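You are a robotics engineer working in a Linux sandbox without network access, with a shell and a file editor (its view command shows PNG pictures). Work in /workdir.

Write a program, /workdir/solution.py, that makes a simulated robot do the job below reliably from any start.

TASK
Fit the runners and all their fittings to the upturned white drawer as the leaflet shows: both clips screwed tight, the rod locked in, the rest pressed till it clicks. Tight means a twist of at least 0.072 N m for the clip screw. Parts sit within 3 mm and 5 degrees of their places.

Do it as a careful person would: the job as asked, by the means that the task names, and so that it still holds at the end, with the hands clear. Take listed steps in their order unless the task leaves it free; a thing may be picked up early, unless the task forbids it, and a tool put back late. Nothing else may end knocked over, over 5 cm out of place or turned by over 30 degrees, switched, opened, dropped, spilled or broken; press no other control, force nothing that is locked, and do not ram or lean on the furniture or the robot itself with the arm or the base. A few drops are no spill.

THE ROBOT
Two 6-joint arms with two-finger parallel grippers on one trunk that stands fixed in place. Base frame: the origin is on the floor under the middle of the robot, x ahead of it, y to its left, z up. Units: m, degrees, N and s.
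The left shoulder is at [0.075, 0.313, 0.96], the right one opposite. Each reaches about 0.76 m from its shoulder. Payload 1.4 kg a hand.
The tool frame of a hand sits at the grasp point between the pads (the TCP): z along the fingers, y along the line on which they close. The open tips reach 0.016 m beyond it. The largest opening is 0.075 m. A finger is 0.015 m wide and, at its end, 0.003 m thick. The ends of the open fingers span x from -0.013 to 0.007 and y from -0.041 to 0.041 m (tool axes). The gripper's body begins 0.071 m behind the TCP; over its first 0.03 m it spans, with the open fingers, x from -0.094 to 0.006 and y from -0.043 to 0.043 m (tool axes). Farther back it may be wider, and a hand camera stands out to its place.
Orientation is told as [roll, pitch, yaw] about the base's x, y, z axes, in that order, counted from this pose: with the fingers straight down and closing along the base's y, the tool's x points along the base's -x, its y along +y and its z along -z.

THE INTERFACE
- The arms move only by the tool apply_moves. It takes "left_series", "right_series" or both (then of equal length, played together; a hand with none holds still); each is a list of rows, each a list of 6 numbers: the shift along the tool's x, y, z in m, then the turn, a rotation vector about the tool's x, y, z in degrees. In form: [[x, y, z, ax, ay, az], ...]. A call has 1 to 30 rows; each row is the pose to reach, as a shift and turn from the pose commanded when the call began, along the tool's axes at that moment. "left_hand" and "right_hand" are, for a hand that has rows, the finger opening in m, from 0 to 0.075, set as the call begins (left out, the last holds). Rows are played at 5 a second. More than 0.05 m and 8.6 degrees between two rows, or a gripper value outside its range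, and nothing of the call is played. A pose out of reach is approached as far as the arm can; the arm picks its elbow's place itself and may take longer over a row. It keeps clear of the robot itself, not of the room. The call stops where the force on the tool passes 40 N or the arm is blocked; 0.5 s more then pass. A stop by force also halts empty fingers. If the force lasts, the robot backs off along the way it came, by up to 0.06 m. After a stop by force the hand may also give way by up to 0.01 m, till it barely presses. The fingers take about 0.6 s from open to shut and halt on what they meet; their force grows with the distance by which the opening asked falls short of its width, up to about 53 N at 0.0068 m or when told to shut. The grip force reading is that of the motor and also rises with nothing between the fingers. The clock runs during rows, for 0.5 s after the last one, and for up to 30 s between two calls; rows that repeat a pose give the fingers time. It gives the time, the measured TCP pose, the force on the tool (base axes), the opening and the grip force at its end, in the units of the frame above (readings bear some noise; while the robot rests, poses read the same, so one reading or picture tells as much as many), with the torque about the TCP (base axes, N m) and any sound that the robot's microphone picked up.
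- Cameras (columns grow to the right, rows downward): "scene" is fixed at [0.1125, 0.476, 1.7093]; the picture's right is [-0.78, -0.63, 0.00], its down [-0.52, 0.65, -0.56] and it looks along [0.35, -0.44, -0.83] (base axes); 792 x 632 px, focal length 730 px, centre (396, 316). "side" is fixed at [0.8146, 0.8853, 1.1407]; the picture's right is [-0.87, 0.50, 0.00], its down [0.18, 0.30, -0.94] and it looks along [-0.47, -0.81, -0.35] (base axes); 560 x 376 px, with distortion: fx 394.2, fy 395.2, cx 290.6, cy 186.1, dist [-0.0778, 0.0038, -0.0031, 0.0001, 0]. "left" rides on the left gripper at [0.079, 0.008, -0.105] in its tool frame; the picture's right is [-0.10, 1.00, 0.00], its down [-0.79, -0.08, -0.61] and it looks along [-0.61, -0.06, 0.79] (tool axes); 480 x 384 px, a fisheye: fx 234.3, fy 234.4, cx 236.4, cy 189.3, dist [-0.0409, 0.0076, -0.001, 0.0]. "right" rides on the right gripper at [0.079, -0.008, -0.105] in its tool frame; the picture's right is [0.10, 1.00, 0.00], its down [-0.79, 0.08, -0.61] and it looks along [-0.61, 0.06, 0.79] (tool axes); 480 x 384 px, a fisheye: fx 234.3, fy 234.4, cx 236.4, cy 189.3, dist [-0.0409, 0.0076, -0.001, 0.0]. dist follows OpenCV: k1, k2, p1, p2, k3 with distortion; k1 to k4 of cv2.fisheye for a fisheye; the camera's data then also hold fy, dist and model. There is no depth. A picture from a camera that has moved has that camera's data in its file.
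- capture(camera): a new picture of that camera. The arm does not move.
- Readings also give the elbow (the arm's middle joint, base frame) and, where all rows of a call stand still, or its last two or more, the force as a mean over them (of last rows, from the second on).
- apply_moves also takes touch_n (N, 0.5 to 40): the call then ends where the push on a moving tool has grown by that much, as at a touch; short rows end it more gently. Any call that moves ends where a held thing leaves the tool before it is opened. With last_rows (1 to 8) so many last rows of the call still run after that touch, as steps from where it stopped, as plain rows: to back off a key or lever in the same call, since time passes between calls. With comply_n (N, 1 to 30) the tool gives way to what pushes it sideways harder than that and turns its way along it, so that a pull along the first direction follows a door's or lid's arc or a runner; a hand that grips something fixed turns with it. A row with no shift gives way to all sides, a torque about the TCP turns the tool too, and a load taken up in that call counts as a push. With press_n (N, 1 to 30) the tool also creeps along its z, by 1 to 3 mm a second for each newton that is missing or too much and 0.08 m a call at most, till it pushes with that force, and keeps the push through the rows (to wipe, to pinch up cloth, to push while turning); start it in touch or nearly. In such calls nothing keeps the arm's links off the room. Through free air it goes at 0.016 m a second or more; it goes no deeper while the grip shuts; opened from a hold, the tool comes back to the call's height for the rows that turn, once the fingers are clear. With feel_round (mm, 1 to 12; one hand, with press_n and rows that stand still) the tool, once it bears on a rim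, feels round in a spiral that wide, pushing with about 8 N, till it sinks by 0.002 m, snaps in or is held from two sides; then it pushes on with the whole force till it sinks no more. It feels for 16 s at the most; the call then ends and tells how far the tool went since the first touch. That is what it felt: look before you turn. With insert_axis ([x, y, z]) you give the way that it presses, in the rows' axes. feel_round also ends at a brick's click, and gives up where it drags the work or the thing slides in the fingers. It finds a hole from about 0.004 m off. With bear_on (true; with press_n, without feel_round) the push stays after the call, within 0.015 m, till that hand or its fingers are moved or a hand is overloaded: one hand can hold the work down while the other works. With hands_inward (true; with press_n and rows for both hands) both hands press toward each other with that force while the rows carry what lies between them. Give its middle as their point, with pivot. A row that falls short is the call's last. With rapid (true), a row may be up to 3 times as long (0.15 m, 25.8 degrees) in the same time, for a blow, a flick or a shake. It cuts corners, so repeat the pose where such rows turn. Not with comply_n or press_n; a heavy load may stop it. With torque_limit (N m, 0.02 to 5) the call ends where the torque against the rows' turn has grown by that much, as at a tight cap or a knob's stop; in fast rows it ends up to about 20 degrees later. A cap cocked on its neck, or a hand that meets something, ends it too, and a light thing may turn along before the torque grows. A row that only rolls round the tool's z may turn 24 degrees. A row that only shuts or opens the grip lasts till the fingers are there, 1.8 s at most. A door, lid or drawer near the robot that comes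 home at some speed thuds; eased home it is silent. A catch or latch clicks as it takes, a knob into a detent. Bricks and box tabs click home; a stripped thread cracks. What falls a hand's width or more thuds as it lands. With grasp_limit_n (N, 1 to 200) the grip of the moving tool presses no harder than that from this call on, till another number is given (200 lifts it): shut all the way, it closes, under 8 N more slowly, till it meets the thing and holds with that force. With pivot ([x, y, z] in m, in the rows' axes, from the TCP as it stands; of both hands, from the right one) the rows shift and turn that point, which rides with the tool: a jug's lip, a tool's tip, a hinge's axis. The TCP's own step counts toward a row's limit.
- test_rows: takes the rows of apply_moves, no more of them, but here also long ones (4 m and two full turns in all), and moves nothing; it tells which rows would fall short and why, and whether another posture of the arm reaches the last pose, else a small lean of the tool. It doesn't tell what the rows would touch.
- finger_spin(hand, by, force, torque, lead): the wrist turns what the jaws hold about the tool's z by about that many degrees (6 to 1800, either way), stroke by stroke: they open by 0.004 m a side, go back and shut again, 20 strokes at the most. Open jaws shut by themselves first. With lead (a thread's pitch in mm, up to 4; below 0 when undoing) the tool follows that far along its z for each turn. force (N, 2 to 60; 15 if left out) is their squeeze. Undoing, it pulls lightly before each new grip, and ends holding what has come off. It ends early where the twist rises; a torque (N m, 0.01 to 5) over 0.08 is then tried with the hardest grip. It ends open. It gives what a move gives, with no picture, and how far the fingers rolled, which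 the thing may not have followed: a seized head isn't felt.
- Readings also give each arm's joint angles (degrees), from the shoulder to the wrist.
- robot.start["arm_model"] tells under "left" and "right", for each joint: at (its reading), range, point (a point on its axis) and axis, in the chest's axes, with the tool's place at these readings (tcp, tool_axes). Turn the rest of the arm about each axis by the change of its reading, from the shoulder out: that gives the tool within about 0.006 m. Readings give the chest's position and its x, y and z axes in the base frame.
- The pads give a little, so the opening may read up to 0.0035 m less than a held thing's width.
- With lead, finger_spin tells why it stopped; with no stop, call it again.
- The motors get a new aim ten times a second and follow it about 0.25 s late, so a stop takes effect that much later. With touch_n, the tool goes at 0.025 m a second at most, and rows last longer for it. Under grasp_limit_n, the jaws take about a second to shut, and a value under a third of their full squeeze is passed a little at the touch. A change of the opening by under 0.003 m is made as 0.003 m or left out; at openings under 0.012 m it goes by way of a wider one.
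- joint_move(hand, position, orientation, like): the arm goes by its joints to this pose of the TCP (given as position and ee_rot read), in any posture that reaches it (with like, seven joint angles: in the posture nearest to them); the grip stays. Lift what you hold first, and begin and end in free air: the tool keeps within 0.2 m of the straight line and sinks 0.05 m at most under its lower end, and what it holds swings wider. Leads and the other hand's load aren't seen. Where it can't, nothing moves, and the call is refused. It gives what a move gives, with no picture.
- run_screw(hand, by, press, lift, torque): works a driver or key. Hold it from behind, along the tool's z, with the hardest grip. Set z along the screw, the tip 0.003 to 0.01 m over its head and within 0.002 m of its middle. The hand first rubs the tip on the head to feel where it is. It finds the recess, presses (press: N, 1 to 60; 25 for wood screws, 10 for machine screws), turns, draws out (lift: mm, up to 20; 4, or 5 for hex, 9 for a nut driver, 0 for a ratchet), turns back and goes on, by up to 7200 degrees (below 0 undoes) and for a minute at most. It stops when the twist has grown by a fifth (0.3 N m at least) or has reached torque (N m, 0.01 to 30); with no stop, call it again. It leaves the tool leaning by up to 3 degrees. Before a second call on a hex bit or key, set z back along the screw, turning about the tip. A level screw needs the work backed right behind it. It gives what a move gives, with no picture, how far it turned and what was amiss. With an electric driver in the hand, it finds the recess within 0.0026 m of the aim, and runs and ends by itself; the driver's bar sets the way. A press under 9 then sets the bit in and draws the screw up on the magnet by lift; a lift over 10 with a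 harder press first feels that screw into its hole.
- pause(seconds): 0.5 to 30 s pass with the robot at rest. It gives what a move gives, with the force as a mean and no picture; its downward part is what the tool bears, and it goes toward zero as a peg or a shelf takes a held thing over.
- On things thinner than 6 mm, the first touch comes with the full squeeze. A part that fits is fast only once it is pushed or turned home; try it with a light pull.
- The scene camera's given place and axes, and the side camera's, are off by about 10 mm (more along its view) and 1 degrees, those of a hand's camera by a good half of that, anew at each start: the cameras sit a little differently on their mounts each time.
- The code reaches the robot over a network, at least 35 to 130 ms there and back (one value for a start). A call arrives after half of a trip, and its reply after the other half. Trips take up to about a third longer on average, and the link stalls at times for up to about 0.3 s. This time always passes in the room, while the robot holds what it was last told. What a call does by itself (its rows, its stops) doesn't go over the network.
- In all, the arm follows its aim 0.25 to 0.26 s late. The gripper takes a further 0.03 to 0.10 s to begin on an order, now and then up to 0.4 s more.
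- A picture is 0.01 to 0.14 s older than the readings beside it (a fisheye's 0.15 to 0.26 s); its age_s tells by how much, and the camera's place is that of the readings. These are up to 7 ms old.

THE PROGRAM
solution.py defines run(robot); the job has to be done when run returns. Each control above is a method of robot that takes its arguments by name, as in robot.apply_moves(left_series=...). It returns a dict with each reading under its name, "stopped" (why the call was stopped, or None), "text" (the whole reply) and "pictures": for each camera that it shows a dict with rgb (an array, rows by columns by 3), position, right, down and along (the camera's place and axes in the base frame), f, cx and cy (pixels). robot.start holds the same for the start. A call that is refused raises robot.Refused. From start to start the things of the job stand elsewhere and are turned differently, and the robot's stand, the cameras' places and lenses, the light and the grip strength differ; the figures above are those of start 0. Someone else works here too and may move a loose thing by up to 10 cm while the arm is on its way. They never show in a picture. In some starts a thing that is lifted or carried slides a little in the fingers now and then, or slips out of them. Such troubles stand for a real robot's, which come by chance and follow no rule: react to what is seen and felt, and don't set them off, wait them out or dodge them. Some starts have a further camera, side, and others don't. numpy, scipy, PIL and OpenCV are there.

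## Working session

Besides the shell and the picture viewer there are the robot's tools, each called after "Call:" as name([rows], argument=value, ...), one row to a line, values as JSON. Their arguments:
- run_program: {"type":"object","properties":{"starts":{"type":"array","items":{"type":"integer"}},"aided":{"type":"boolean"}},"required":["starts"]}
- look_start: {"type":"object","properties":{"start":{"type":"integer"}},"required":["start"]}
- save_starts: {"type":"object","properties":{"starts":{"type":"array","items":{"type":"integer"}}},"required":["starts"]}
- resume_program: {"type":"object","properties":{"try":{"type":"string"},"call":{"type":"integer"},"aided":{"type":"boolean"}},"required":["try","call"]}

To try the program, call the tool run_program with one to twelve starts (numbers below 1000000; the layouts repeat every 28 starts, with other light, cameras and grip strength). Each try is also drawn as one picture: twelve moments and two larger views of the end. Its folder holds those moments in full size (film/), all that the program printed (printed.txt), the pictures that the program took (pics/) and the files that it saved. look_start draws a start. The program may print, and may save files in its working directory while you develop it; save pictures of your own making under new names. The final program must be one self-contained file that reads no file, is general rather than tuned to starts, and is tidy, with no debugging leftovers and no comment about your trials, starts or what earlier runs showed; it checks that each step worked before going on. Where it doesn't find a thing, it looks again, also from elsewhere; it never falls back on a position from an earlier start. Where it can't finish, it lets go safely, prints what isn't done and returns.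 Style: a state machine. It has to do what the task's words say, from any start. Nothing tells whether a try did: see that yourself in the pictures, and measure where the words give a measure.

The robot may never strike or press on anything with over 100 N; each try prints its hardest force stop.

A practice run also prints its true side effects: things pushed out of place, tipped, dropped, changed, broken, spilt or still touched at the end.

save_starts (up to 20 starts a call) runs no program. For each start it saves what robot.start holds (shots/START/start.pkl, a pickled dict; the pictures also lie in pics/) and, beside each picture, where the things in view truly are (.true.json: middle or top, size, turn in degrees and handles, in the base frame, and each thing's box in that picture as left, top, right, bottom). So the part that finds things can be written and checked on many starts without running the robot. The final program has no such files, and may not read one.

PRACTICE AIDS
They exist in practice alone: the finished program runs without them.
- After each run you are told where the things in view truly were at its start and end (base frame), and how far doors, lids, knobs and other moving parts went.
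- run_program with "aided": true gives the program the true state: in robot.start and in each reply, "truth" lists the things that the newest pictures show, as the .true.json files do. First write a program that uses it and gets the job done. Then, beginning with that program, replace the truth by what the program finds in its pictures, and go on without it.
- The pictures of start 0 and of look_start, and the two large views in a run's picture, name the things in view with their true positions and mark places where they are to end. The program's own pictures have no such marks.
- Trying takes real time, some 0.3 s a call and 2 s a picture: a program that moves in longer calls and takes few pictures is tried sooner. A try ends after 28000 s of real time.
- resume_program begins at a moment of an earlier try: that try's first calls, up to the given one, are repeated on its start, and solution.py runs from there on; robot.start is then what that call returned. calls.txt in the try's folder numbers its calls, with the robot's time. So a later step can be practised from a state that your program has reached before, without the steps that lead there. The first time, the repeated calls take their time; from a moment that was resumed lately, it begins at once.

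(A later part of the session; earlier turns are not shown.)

```bash
cd /workdir; cat runs/013_start10/log.txt | tr -s ' ' | sed 's/array//g' | cut -c1-230
```

```text
cal 0.67 [-0.88 -0.51 2.87 -0.08 -2.44 0.02]
 #5 t=11 apply_moves {'left hand out of reach, approached as far as the arm can': 'row 5 (row 5: joint 4 at its end (1 is at the shoulder); short by 0.022 m and 4.0 degrees)'}
cal 0.66 [-1.04 -1.66 0.36 -0.12 -0.11 -0.31]
cal 0.66 [-0.17 -0.71 -0.95 0.6 0.02 0.49]
== clip 14.8
hover 0.6 [ 0.19 -1.05 0.15 0.06 0.02 -0.09]
at 0.58 [11.02 20.03 11.63 3.63 -1.96 0.53]
shut 0.63 [10.64 6.97 9.96 1.25 -2.04 -0.16] 0.0359 50.0
lifted 0.58 0.89 [ 0.06 -0.29 -0.67 0.04 -0.94 0.79] (([-121., 273., 141.]), -89.0, 4, ([130., 152.])) [-120.62 274.01 141.73]
over 0.71 [ -4.58 -13.03 24.76 -3.76 0.92 -0.34]
over 0.69 [ 1.48 -3.65 8.25 -0.56 -0.33 0.09] (([-89., 68., 103.]), -89.0, 24, ([ 83., 122.]))
down 0.68 [ 1.55 0.38 3.83 0.42 -0.28 0.24] kin [1.45 0.29 3.83] F [-4.8 5.5 3.4] (([-89., 72., 98.]), -88.0, 24, ([ 79., 117.]))
push6 0.69 [ 1.55 0.48 3.64 0.4 -0.53 0.13] kin [1.67 0.76 3.57] F [-1.3 0.4 5.7] (([-89., 72., 98.]), -89.0, 23, ([ 79., 117.]))
push12 0.69 [ 1.6 0.54 3.56 0.56 -0.61 0.02] kin [1.82 0.98 3.15] F [-2.1 1.2 11.7] (([-89., 72., 98.]), -89.0, 23, ([ 79., 116.]))
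push20 0.69 [ 1.63 0.56 3.16 0.89 -0.64 -0.17] kin [1.78 1.11 2.6 ] F [ 1. -1.8 20.5] (([-89., 72., 97.]), -89.0, 21, ([ 79., 114.]))
push30 0.7 [ 1.62 0.88 1.07 1.4 -0.93 -0.35] kin [ 1.29 2.02 -0.07] F [ 0.7 -2.6 29. ] (([-88., 72., 93.]), -89.0, 11, ([ 79., 106.]))
after 0.64 (([-86., 71., 92.]), -96.0, 8, ([ 79., 104.]))
== wheel 69.2
hover 0.63 [-1.23 0.77 -1.15 -0.22 0.19 0.27]
at 0.58 [ 1.15 -1.13 1.8 -0.18 -0.31 -0.11]
shut 0.57 [ 1.25 -0.96 1.97 -0.06 -0.31 -0.05] 0.0207 49.8
lifted 0.63 0.36 [ 0.05 -0.49 0.05 0.01 0.05 0.01] (([-80., 345., 156.]), -90.0, 3, ([147., 166.])) [-79.76 345.29 156.07]
over 0.64 [-2.62 0.36 11.78 0.45 0.62 -0.34]
over 0.68 [ 1.24 -0.19 11.88 -0.09 -0.21 0.2 ] (([-75., 83., 111.]), -90.0, 3, ([102., 120.]))
down 0.65 [ 1.19 -0.29 9.45 -0.13 -0.14 0.09] kin [ 1.07 -0.51 9.48] F [-5.9 5.7 4.4] (([-75., 83., 108.]), -90.0, 3, ([ 99., 117.]))
push6 0.64 [ 1.39 -0.3 9.29 -0.07 -0.14 -0.01] kin [1.73 0.06 9.24] F [ 2.5 -4.1 7.8] (([-75., 83., 108.]), -90.0, 3, ([ 99., 117.]))
push12 0.65 [ 1.6 -0.3 9.25 -0.22 -0.29 -0.03] kin [ 1.6 -0.21 8.97] F [-0.8 1.6 12.5] (([-75., 83., 108.]), -90.0, 2, ([ 99., 117.]))
push20 0.65 [ 1.84 -0.33 9.11 -0.11 -0.26 -0.01] kin [ 1.71 -0.14 8.54] F [ 0.9 0.3 21.2] (([-74., 83., 108.]), -90.0, 2, ([ 99., 117.]))
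push30 0.64 [ 2.18 -0.45 8.93 -0.17 -0.39 0.01] kin [2.11 1.09 6.1 ] F [ 0.7 0.1 29.1] (([-74., 83., 108.]), -90.0, 2, ([ 99., 117.]))
after 0.66 (([-68., 80., 102.]), -85.0, 8, ([ 91., 112.]))
== lever 123.2
hover 0.61 [-0.27 0.83 -0.49 -0.06 0.01 0.09]
at 0.61 [-0.82 0.43 0.38 -0.25 0.05 0.07]
shut 0.61 [-0.61 0.46 0.46 -0.28 0.03 0.15] 0.0129 49.7
lifted 0.6 0.49 [ 0.25 0.29 -0.02 -0.1 0.8 0.04] (([-30., 285., 161.]), -90.0, 0, ([148., 174.])) [-29.98 285.05 160.96]
over 0.64 [-0.24 -0.95 15.1 0.21 0.09 -0.21]
over 0.64 [-0.08 -0.13 10.99 0.05 -0.02 0.11] (([-75., 58., 113.]), -90.0, 0, ([101., 126.]))
down 0.65 [-1.2 -2.68 9.03 -0.51 0.36 -0.17] kin [-1.31 -2.91 9.09] F [-5.4 6.3 4.3] (([-76., 56., 111.]), -90.0, 1, ([ 99., 124.]))
push6 0.65 [-1.22 -2.69 9.09 -0.64 0.21 -0.15] kin [-0.97 -2.57 9.07] F [-0.1 -0.3 8.1] (([-76., 56., 111.]), -90.0, 1, ([ 99., 124.]))
push12 0.66 [-1.17 -2.79 8.9 -0.68 0.12 -0.2 ] kin [-0.98 -2.4 8.54] F [-3.2 1.4 14. ] (([-76., 56., 111.]), -90.0, 1, ([ 99., 124.]))
push20 0.65 [-1.01 -2.82 8.78 -0.39 0.46 -0.23] kin [-0.84 -2.44 8.23] F [ 0. -1.9 21.7] (([-76., 55., 111.]), -90.0, 1, ([ 99., 124.]))
push30 0.64 [-1.04 -2.91 8.73 -0.63 0.3 -0.22] kin [-1.16 -1.94 6.36] F [ 0.8 -2.3 28.7] (([-76., 55., 111.]), -90.0, 1, ([ 99., 124.]))
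after 0.65 (([-71., 50., 107.]), -104.0, 42, ([ 90., 124.]))
== runner 176.6
hover 0.61 [ 0.46 0.23 -0.05 0. -0.08 0.06]
at 0.59 [ 0.13 0.44 1.81 -0.16 -0.16 0.09]
shut 0.59 [ 0.15 -0.02 1.83 -0.23 -0.16 0.12] 0.0255 49.9
lifted 0.59 0.62 [ 0.03 0.09 -0.25 0.15 0.39 -0.11] (([ -1., 213., 153.]), -90.0, 1, ([130., 177.])) [ -0.71 212.68 153.15]
over 0.52 [-1.3 -2.61 14.81 -0.37 -0.13 -0.2 ]
over 0.52 [-0.8 -2.33 13.66 -0.17 0.03 -0.18] (([ -1., 112., 115.]), -90.0, 6, ([ 81., 148.]))
down 0.53 [-0.69 -2.32 13.83 -0.48 -0.46 -0.18] kin [-0.76 -2.24 13.75] F [-8.5 5. 5.8] (([ -1., 112., 115.]), -90.0, 6, ([ 81., 148.]))
push6 0.54 [-0.69 -2.33 13.81 -0.47 -0.45 -0.18] kin [-0.44 -2.37 13.98] F [ 1.7 -1.2 10.6] (([ -1., 112., 115.]), -90.0, 6, ([ 81., 148.]))
push12 0.53 [-0.62 -2.32 13.68 -0.53 -0.32 -0.21] kin [-0.64 -2.12 13.43] F [-1.6 -0.3 15.8] (([ -1., 112., 115.]), -90.0, 6, ([ 81., 148.]))
push20 0.52 [-0.54 -2.33 13.61 -0.34 -0.34 -0.26] kin [-1.33 -1.87 12.51] F [ 0.3 -1.5 23.5] (([ -1., 112., 115.]), -90.0, 6, ([ 81., 148.]))
 #126 t=220 apply_moves {'stopped': 'stopped in row 10 (left hand): the arm was blocked; the commanded pose is now the measured one', 'stops so far': 1, 'stopped in row 10 (left hand)': 'the arm was blocked; the commanded pose is 
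push30 0.52 [-0.26 -2.39 13.64 -0.41 -0.3 -0.25] kin [-0.23 -2.59 13.78] F [ 1.1 -1.4 3.6] (([ -1., 112., 115.]), -90.0, 6, ([ 81., 148.]))
 #128 t=221 apply_moves {'stops so far': 1}
 #129 t=223 apply_moves {'stops so far': 1}
 #130 t=225 apply_moves {'stops so far': 1}
 #131 t=228 apply_moves {'stops so far': 1}
after 0.54 (([ -1., 112., 115.]), -90.0, 6, ([ 81., 148.]))
== damper 227.9
 #133 t=231 apply_moves {'stops so far': 1}
hover 0.55 [ 1.35 0.49 0.59 -0.1 -0.3 0.17]
 #135 t=234 apply_moves {'stops so far': 1}
 #136 t=235 apply_moves {'stops so far': 1}
 #137 t=238 apply_moves {'stops so far': 1}
at 0.54 [ 1.14 0.42 3.93 -0.23 -0.49 0.05]
 #139 t=241 apply_moves {'stops so far': 1}
shut 0.55 [ 1.19 0.19 3.96 -0.28 -0.54 0.03] 0.0148 49.8
 #141 t=243 apply_moves {'stops so far': 1}
 #142 t=245 apply_moves {'stops so far': 1}
lifted 0.58 0.43 [-0.09 0.21 -0.4 -0.2 0.71 0.07] (([ 65., 275., 149.]), -90.0, 1, ([137., 161.])) [ 65.28 274.69 148.85]
 #144 t=247 apply_moves {'stops so far': 1}
 #145 t=251 apply_moves {'stops so far': 1}
over 0.58 [-6.97 -2.41 20.96 -0.32 1.08 -0.56]
 #147 t=256 apply_moves {'stops so far': 1}
over 0.56 [-6.52 -2.52 21.09 -0.5 0.77 -0.5 ] (([-11., 112., 133.]), -91.0, 1, ([121., 145.]))
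 #149 t=260 apply_moves {'stops so far': 1}
down 0.55 [-4.01 -2.62 19.42 -0.63 0.58 -0.52] kin [-3.36 -2.6 19.35] F [-9.6 4.7 14.5] (([-10., 112., 133.]), -91.0, 6, ([118., 147.]))
 #151 t=263 apply_moves {'stops so far': 1}
push6 0.56 [-3.65 -2.72 19.25 -0.86 0.48 -0.46] kin [-3.53 -2.79 19.1 ] F [-0.4 -0.5 18.3] (([ -9., 112., 132.]), -91.0, 6, ([117., 148.]))
 #153 t=266 apply_moves {'stops so far': 1}
push12 0.57 [-0.62 -2.8 16.52 -0.61 0.38 -0.32] kin [-0.57 -2.56 16.28] F [-3. -0.8 23.2] (([ -7., 111., 132.]), -90.0, 14, ([112., 151.]))
 #155 t=269 apply_moves {'stops so far': 1}
push20 0.57 [-0.09 -3.04 16.42 0.12 0.15 -0.39] kin [-0.31 -2.74 14.28] F [-4.4 -0.4 28.5] (([ -7., 111., 131.]), -90.0, 14, ([112., 151.]))
 #157 t=271 apply_moves {'stopped': 'stopped in row 5 (left hand): the arm was blocked; the commanded pose is now the measured one', 'stops so far': 2, 'stopped in row 5 (left hand)': 'the arm was blocked; the commanded pose is no
push30 0.56 [ 0.25 -3.04 16.48 -0.06 0.31 -0.36] kin [ 0.45 -3.4 17.87] F [0.4 0. 3.7] (([ -6., 111., 132.]), -90.0, 14, ([112., 151.]))
 #159 t=273 apply_moves {'stops so far': 2}
 #160 t=274 apply_moves {'stops so far': 2}
 #161 t=276 apply_moves {'stops so far': 2}
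 #162 t=279 apply_moves {'stops so far': 2}
after 0.55 (([ -6., 111., 131.]), -90.0, 14, ([112., 151.]))
== buffer 279.1
 #164 t=282 apply_moves {'stops so far': 2}
hover 0.54 [-0.83 0.35 -1.69 0.01 0.1 0.14]
 #166 t=286 apply_moves {'stops so far': 2}
 #167 t=287 apply_moves {'stops so far': 2}
 #168 t=290 apply_moves {'stops so far': 2}
at 0.55 [-0.81 -0.07 0.83 -0.09 -0.15 0.13]
 #170 t=292 apply_moves {'stops so far': 2}
shut 0.53 [-0.93 -0.07 0.88 -0.07 -0.21 0.17] 0.0126 50.0
 #172 t=295 apply_moves {'stops so far': 2}
 #173 t=297 apply_moves {'stops so far': 2}
lifted 0.53 0.53 [ 0.23 -0.15 0.18 0.01 -0.3 0.01] (([-25., 345., 156.]), -90.0, 0, ([146., 167.])) [-24.7 345.32 156.66]
 #175 t=299 apply_moves {'stops so far': 2}
 #176 t=303 apply_moves {'stops so far': 2}
over 0.58 [ 2.23 -1.72 24.96 -0.13 -0.68 -0.53]
 #178 t=308 apply_moves {'stops so far': 2}
over 0.59 [ 2.55 -2.31 24.59 -0.87 -1.12 -0.14] (([-98., 111., 135.]), -90.0, 1, ([124., 146.]))
 #180 t=313 apply_moves {'stops so far': 2}
down 0.57 [ 3.12 -3.11 23.46 -1.07 -0.6 -0.09] kin [ 2.98 -3.59 23.71] F [-4. 4.6 23.5] (([-97., 111., 134.]), -90.0, 1, ([123., 144.]))
 #182 t=315 apply_moves {'heard': 'snap', 'stops so far': 2}
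push6 0.58 [ 3.2 -2.88 23.58 -1.21 -0.84 -0.07] kin [ 2.89 -3.15 23.65] F [-1.8 2.4 24.8] (([-97., 111., 134.]), -90.0, 2, ([123., 145.]))
 #184 t=318 apply_moves {'stops so far': 2}
push12 0.58 [ 3.66 -2.99 23.38 -1.12 -0.86 -0.08] kin [ 3.36 -2.54 21.18] F [-1.2 2.3 28.8] (([-97., 111., 134.]), -90.0, 2, ([123., 145.]))
 #186 t=321 apply_moves {'stopped': 'stopped in row 10 (left hand): the arm was blocked; the commanded pose is now the measured one', 'stops so far': 3, 'stopped in row 10 (left hand)': 'the arm was blocked; the commanded pose is 
push20 0.55 [ 3.86 -3. 23.59 -1.01 -0.84 -0.06] kin [ 4.09 -3.17 24.43] F [ 0.2 -0.7 5.1] (([-97., 111., 134.]), -90.0, 3, ([123., 145.]))
 #188 t=324 apply_moves {'stopped': 'stopped in row 10 (left hand): the force on the tool passed its limit at 41 N (the readings are from after the stop); the commanded pose is now the measured one', 'stops so far': '4, the hardes
push30 0.56 [ 4.09 -2.96 23.49 -1.13 -1.3 -0.13] kin [ 3.98 -3.01 23.76] F [ 0.4 -0.8 3.8] (([-96., 111., 134.]), -90.0, 3, ([123., 145.]))
 #190 t=325 apply_moves {'stops so far': '4, the hardest at 41 N'}
 #191 t=327 apply_moves {'stops so far': '4, the hardest at 41 N'}
 #192 t=329 apply_moves {'stops so far': '4, the hardest at 41 N'}
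 #193 t=332 apply_moves {'stops so far': '4, the hardest at 41 N'}
after 0.57 (([-96., 111., 134.]), -90.0, 6, ([123., 145.]))
== bearing 331.9
 #195 t=336 apply_moves {'stops so far': '4, the hardest at 41 N'}
hover 0.63 [-4.77 3.38 -1.86 -0.96 0.69 -0. ]
 #197 t=340 apply_moves {'stops so far': '4, the hardest at 41 N'}
 #198 t=341 apply_moves {'stops so far': '4, the hardest at 41 N'}
 #199 t=344 apply_moves {'stops so far': '4, the hardest at 41 N'}
at 0.66 [ 2.03 0.28 4.12 -0.5 -0.46 -0.08]
 #201 t=346 apply_moves {'stops so far': '4, the hardest at 41 N'}
shut 0.6 [ 0.18 0.17 4.23 -0.55 -0.07 -0.16] 0.027 49.8
 #203 t=349 apply_moves {'stops so far': '4, the hardest at 41 N'}
 #204 t=350 apply_moves {'stops so far': '4, the hardest at 41 N'}
lifted 0.53 0.45 [ 0.05 0.15 0.19 0.53 0.16 -0.41] (([ 41., 329., 153.]), -90.0, 2, ([138., 167.])) [ 40.92 329.13 151.91]
 #206 t=353 apply_moves {'stops so far': '4, the hardest at 41 N'}
 #207 t=356 apply_moves {'stops so far': '4, the hardest at 41 N'}
over 0.36 [-17.53 6. 21.95 -1.08 -1.92 -0.14]
 #209 t=357 apply_moves {'left hand out of reach, approached as far as the arm can': 'row 1 (row 1: joint 4 at its end (1 is at the shoulder); short by 0.009 m and 1.0 degrees)', 'stops so far': '4, the hardest at 41 N'}
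over 0.36 [-17.53 5.9 22.05 -1.08 -1.92 -0.14] (([ 77., 119., 139.]), -91.0, 2, ([124., 153.]))
 #211 t=362 apply_moves {'stops so far': '4, the hardest at 41 N'}
down 0.36 [-17.38 5.21 21.06 -1.63 -1.27 0.24] kin [-17.38 5.21 21.06] F [-4.3 3. 11.8] (([ 78., 119., 138.]), -90.0, 2, ([124., 153.]))
 #213 t=366 apply_moves {'stops so far': '4, the hardest at 41 N'}
push6 0.34 [-17.14 6.38 20.06 -1.63 -1.09 0.31] kin [-17.14 6.38 20.06] F [-3.1 2.1 13.9] (([ 78., 121., 138.]), -90.0, 2, ([124., 153.]))
 #215 t=369 apply_moves {'stops so far': '4, the hardest at 41 N'}
push12 0.35 [-17.27 13.74 17.02 -0.25 -0.85 0.35] kin [-17.27 13.74 17.02] F [-3.8 3.3 18.9] (([ 79., 127., 136.]), -90.0, 1, ([122., 150.]))
 #217 t=371 apply_moves {'left hand out of reach, approached as far as the arm can': 'row 7 (row 7: joint 4 at its end (1 is at the shoulder); short by 0.008 m and 2.0 degrees)', 'stops so far': '4, the hardest at 41 N'}
push20 0.32 [-19.58 16.86 10.94 0.21 -0.12 0.66] kin [-19.58 16.86 10.94] F [-4.8 3.9 26.2] (([ 79., 130., 136.]), -90.0, 1, ([121., 150.]))
 #219 t=373 apply_moves {'stopped': 'stopped in row 4 (left hand): the force on the tool passed its limit at 40 N (the readings are from after the stop); the commanded pose is now the measured one', 'stops so far': '5, the hardest
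push30 0.28 [-22.33 23.73 -16.22 2.29 1.99 0.5 ] kin [-22.33 23.73 -16.22] F [-1. 0.3 0. ] (([ 78., 137., 112.]), -90.0, 2, ([ 98., 126.]))
 #221 t=374 apply_moves {'stops so far': '5, the hardest at 41 N'}
 #222 t=376 apply_moves {'stops so far': '5, the hardest at 41 N'}
 #223 t=377 apply_moves {'left hand out of reach, approached as far as the arm can': 'row 2 (row 2: joint 4 at its end (1 is at the shoulder); short by 0.013 m and 0.0 degrees)', 'stops so far': '5, the hardest at 41 N'}
 #224 t=380 apply_moves {'stops so far': '5, the hardest at 41 N'}
after 0.34 (([ 79., 132., 112.]), -97.0, 25, ([ 94., 130.]))
```

```bash
cd /workdir && ls src tools runs && wc -l src/*.py
```

```text
runs:
003_start15
004_start0
005_start15
005_start20
006_start20
007_start16
008_start10
009_start10
010_start10
010_start16
011_start16
012_start1
012_start2
012_start3
012_start4
012_start5
012_start6
012_start7
013_start10
013_start38

src:
a_base.py
b_shapes.py
c_vision.py
d_models.py
e_arm.py
f_scene.py
x_dev.py
x_fric.py
x_fric2.py
x_ins.py
x_simple.py
x_survey.py
x_survey2.py
x_survey3.py

tools:
a.py
b.py
ba.py
c.py
c2.py
c3.py
c4.py
crops.py
dev.py
fit_grip.py
fit_scene.py
gm.py
m.py
pm.py
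  173 src/a_base.py
  143 src/b_shapes.py
  242 src/c_vision.py
  154 src/d_models.py
  153 src/e_arm.py
   75 src/f_scene.py
   25 src/x_dev.py
   42 src/x_fric.py
   19 src/x_fric2.py
   50 src/x_ins.py
   31 src/x_simple.py
   22 src/x_survey.py
   12 src/x_survey2.py
   18 src/x_survey3.py
 1159 total
```

```bash
cd /workdir && cat src/a_base.py src/b_shapes.py
```

```text
import math
import time

import cv2
import numpy as np
from scipy.spatial import ConvexHull
from scipy.spatial.transform import Rotation

MM = 1e-3
EX, EY, EZ = np.eye(3)
DOWN = np.diag([-1.0, 1.0, -1.0])


# ---------------------------------------------------------------- rigid motions

def vec(*values):
    return np.array(values, float)


def unit(v):
    return v / max(np.linalg.norm(v), 1e-12)


def norm(v):
    return float(np.linalg.norm(v))


def exp3(w):
    return cv2.Rodrigues(np.asarray(w, float))[0]


def log3(R):
    return Rotation.from_matrix(R).as_rotvec()


def turn(axis, degrees):
    return exp3(unit(np.asarray(axis, float)) * math.radians(degrees))


def angle(R):
    return math.degrees(math.acos(min(1.0, max(-1.0, (R[0, 0] + R[1, 1] + R[2, 2] - 1) / 2))))


def between(a, b):
    return math.degrees(math.acos(min(1.0, max(-1.0, float(unit(a) @ unit(b))))))


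def pose(R=None, p=(0, 0, 0)):
    T = np.eye(4)
    if R is not None:
        T[:3, :3] = R
    T[:3, 3] = p
    return T


def inv(T):
    return pose(T[:3, :3].T, -T[:3, :3].T @ T[:3, 3])


def apply(T, points):
    return np.asarray(points) @ T[:3, :3].T + T[:3, 3]


def shifted(T, d):
    return pose(T[:3, :3], T[:3, 3] + d)


def blend(A, B, s):
    R = A[:3, :3] @ exp3(s * log3(A[:3, :3].T @ B[:3, :3]))
    return pose(R, A[:3, 3] + s * (B[:3, 3] - A[:3, 3]))


def gap(A, B):
    return norm(A[:3, 3] - B[:3, 3]), angle(A[:3, :3].T @ B[:3, :3])


def from_rpy(rpy):
    return Rotation.from_euler('xyz', rpy, degrees=True).as_matrix() @ DOWN


# ---------------------------------------------------------------- arm kinematics

UPPER, FORE, LINK, FORE_BEND = 0.264, 0.25226, 0.074, math.radians(13.76)
WRIST = vec(-0.044, 0, -0.1663)
LOW = np.radians([-140, -88, 2, -88, -88, -118])
HIGH = np.radians([140, 118, 175, 88, 88, 118])
SIGN = {'left': 1, 'right': -1}


def rot_x(a):
    c, s = math.cos(a), math.sin(a)
    return np.array([[1, 0, 0], [0, c, -s], [0, s, c]])


def rot_y(a):
    c, s = math.cos(a), math.sin(a)
    return np.array([[c, 0, s], [0, 1, 0], [-s, 0, c]])


def rot_z(a):
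    c, s = math.cos(a), math.sin(a)
    return np.array([[c, -s, 0], [s, c, 0], [0, 0, 1]])


def shoulder(hand):
    return vec(0.06, 0.3 * SIGN[hand], 0.96)


def chain(hand, q):
    """The tool's pose, and a point on each joint's axis with that axis."""
    Z = rot_z(q[0])
    along = lambda a: Z @ vec(math.sin(a), 0, math.cos(a))
    p1 = shoulder(hand) + 0.02 * Z[:, 0]
    p2 = p1 + UPPER * along(q[1])
    p3 = p2 + FORE * along(q[1] + q[2] - FORE_BEND)
    p4 = p3 + LINK * along(q[1] + q[2] + q[3])
    R4 = Z @ rot_y(q[1] + q[2] + q[3])
    R = R4 @ rot_x(q[4]) @ rot_z(q[5])
    points = np.array([shoulder(hand), p1, p2, p3, p4, p4])
    axes = np.array([EZ, Z[:, 1], Z[:, 1], Z[:, 1], R4[:, 0], R[:, 2]])
    return pose(R, p4 - R @ WRIST), points, axes


def forward(hand, q):
    return chain(hand, q)[0]


def jacobian(hand, q):
    T, points, axes = chain(hand, q)
    return np.vstack([np.cross(axes, T[:3, 3] - points).T, axes.T])


def solve_many(hand, R, p):
    """Elbow-up joint angles for many tool poses, and their room (degrees) to the nearest limit."""
    w = p + R @ WRIST - shoulder(hand)
    q0 = np.arctan2(w[:, 1], w[:, 0])
    c, s = np.cos(q0)[:, None], np.sin(q0)[:, None]
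    radial, side = c * R[:, 0] + s * R[:, 1], c * R[:, 1] - s * R[:, 0]
    q4 = -np.arcsin(np.clip(side[:, 2], -1, 1))
    q5 = np.arctan2(side[:, 0], side[:, 1])
    total = np.arctan2(radial[:, 2], R[:, 2, 2]) % (2 * math.pi)
    r = np.hypot(w[:, 0], w[:, 1]) - 0.02 - LINK * np.sin(total)
    z = w[:, 2] - LINK * np.cos(total)
    cosine = (r * r + z * z - UPPER ** 2 - FORE ** 2) / (2 * UPPER * FORE)
    bend = np.arccos(np.clip(cosine, -1, 1))
    q1 = np.arctan2(r, z) - np.arctan2(FORE * np.sin(bend), UPPER + FORE * np.cos(bend))
    q2 = bend + FORE_BEND
    q = np.stack([q0, q1, q2, total - q1 - q2, q4, q5], 1)
    room = np.degrees(np.minimum(q - LOW, HIGH - q).min(1))
    stretch = np.where(cosine < 1, (np.degrees(bend) - 16) / 2, -8 - 300 * (cosine - 1))
    return q, np.minimum(room, stretch)


def solve(hand, T):
    q, room = solve_many(hand, T[None, :3, :3], T[None, :3, 3])
    return q[0], float(room[0])


def read_joints(hand, reply):
    a = reply[hand + '_joint angles']
    m = -SIGN[hand]
    return np.radians([m * a[0], a[1], a[3], a[4], m * (a[5] - 90), m * a[6]])


def read_pose(hand, reply):
    return pose(from_rpy(reply[hand + '_ee_rot']), reply[hand + '_position'])


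def rows_of(start, poses):
    back = inv(start)
    steps = [back @ T for T in poses]
    return [[float(v) for v in np.r_[S[:3, 3], np.degrees(log3(S[:3, :3]))]] for S in steps]


# ---------------------------------------------------------------- shapes: unions of convex solids, in mm

PAINTS = {
    'unknown': (120, 110, 100), 'table': (150, 108, 76), 'board': (178, 138, 88), 'block': (150, 104, 60),
    'white': (215, 198, 184), 'walnut': (120, 80, 50), 'pit': (62, 46, 30), 'bore': (105, 92, 82),
    'black': (42, 38, 36), 'deep': (20, 18, 17), 'steel': (122, 116, 116), 'grey': (112, 106, 102),
    'red': (160, 36, 30), 'blue': (48, 72, 128), 'orange': (205, 92, 26), 'ivory': (200, 185, 162),
    'hand': (46, 42, 41), 'yellow': (200, 150, 50), 'paper': (205, 185, 162)}
PAINT = {name: i for i, name in enumerate(PAINTS)}
COLOURS = np.array(list(PAINTS.values()), np.float32)
MARK = 0.04


def box(paint, x0, x1, y0, y1, z0, z1):
    return paint, np.array([[x, y, z] for x in (x0, x1) for y in (y0, y1) for z in (z0, z1)], float)


def soft_box(paint, x0, x1, y0, y1, z0, z1, r):
    """A box with edges rounded by r."""
    h = math.sqrt(0.5)
    octant = np.array([[1, 0, 0], [0, 1, 0], [0, 0, 1], [h, h, 0], [h, 0, h], [0, h, h]]) * r
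    inner = box(paint, x0 + r, x1 - r, y0 + r, y1 - r, z0 + r, z1 - r)[1]
    signs = box(paint, -1, 1, -1, 1, -1, 1)[1]
    return paint, np.vstack([c + s * octant for c, s in zip(inner, signs)])


def lathe(paint, x, y, profile, axis=2, sides=20):
    """A convex body of revolution; profile lists (radius, place along the axis)."""
    a = np.arange(sides) * 2 * math.pi / sides
    grow = 2 / (1 + math.cos(math.pi / sides))
    V = np.vstack([np.c_[x + grow * r * np.cos(a), y + grow * r * np.sin(a), np.full(sides, z)] for r, z in profile])
    return paint, np.roll(V, axis - 2, 1)


def peg(paint, x, y, r, z0, z1, axis=2, sides=20):
    return lathe(paint, x, y, [(r, z0), (r, z1)], axis, sides)


def round_hole(paint, x, y, r, z):
    return peg(paint, x, y, r, z - MARK, z + MARK, sides=16)


def slot_hole(paint, x, y, length, width, z):
    return box(paint, x - length / 2, x + length / 2, y - width / 2, y + width / 2, z - MARK, z + MARK)


def mirrored(solids, side):
    return [(paint, V * [1, side, 1]) for paint, V in solids]


class Solid:
    def __init__(self, paint, V):
        self.paint, self.V = PAINT[paint], V
        hull = ConvexHull(V)
        planes, face = [], []
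        for e in hull.equations:
            same = [i for i, p in enumerate(planes) if p[:3] @ e[:3] > 1 - 1e-7]
            face.append(same[0] if same else len(planes))
            if not same:
                planes.append(e)
        self.N, self.D = np.array(planes)[:, :3], np.array(planes)[:, 3]
        self.edges = [(*np.delete(hull.simplices[i], k), face[i], face[j])
                      for i, near in enumerate(hull.neighbors) for k, j in enumerate(near) if face[i] < face[j]]
        self.centre = (V.min(0) + V.max(0)) / 2
        self.radius = np.linalg.norm(V - self.centre, axis=1).max()
        self.flat = np.ptp(V, axis=0).min() < 3 * MARK * MM


class Shape:
    """Convex solids with points spread along their edges."""

    def __init__(self, solids, spacing):
        self.solids = [Solid(paint, V * MM) for paint, V in solids]
        self.V = np.vstack([s.V for s in self.solids])
        self.centre = (self.V.min(0) + self.V.max(0)) / 2
        self.radius = np.linalg.norm(self.V - self.centre, axis=1).max()
        rows, first = [], 0
        for k, s in enumerate(self.solids):
            for a, b, f, g in s.edges:
                length = norm(s.V[a] - s.V[b])
                if length < 4 * MARK * MM or (s.flat and max(s.N[f][2], s.N[g][2]) < 0.9):
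                    continue
                n = max(1, round(length / (spacing * MM * (0.5 if s.flat else 1))))
                rows += [[k, first + a, first + b, (i + 0.5) / n, *s.N[f], *s.N[g]] for i in range(n)]
            first += len(s.V)
        rows = np.array(rows)
        self.owner, self.a, self.b = rows[:, :3].astype(int).T
        self.t, self.n1, self.n2 = rows[:, 3:4], rows[:, 4:7], rows[:, 7:10]
        self.points = self.V[self.a] * (1 - self.t) + self.V[self.b] * self.t
        along = self.V[self.b] - self.V[self.a]
        self.tangents = along / np.linalg.norm(along, axis=1, keepdims=True)
        self.crease = (self.n1 * self.n2).sum(1) < math.cos(math.radians(40))


class Body:
    """A shape at a pose."""

    def __init__(self, shape, T, name=''):
        self.shape, self.T, self.name = shape, T, name

    def moved(self, M):
        return Body(self.shape, M @ self.T, self.name)

    def centre(self):
        return apply(self.T, self.shape.centre)


def cast(origin, rays, bodies):
    """For unit rays from one origin: depth, body, solid, paint and normal of what each meets first."""
    n = len(rays)
    depth, which, part = np.full(n, np.inf), np.full(n, -1), np.full(n, -1)
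    paint, normal = np.zeros(n, int), np.zeros((n, 3))
    for b, body in enumerate(bodies):
        R = body.T[:3, :3]
        o = (origin - body.T[:3, 3]) @ R
        near = _toward(rays, R @ (body.shape.centre - o), body.shape.radius)
        if not len(near):
            continue
        local = rays[near] @ R
        for k, s in enumerate(body.shape.solids):
            pick = _toward(local, s.centre - o, s.radius)
            if not len(pick):
                continue
            outside = s.N @ o + s.D
            slope = s.N @ local[pick].T
            front = np.flatnonzero(outside > 0)
            if not len(front):
                continue
            enter = outside[front, None] / np.maximum(-slope[front], 1e-12)
            leave = (-outside[outside <= 0, None] / np.maximum(slope[outside <= 0], 1e-12)).min(0)
            t = enter.max(0)
            hit = (t < leave) & (t < depth[near[pick]])
            at = near[pick[hit]]
            depth[at], which[at], part[at], paint[at] = t[hit], b, k, s.paint
            normal[at] = s.N[front[enter[:, hit].argmax(0)]] @ R.T
    return depth, which, part, paint, normal


def _toward(rays, centre, radius):
    reach = centre @ centre - radius * radius
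    return np.arange(len(rays)) if reach <= 0 else np.flatnonzero(rays @ centre > math.sqrt(reach))
```

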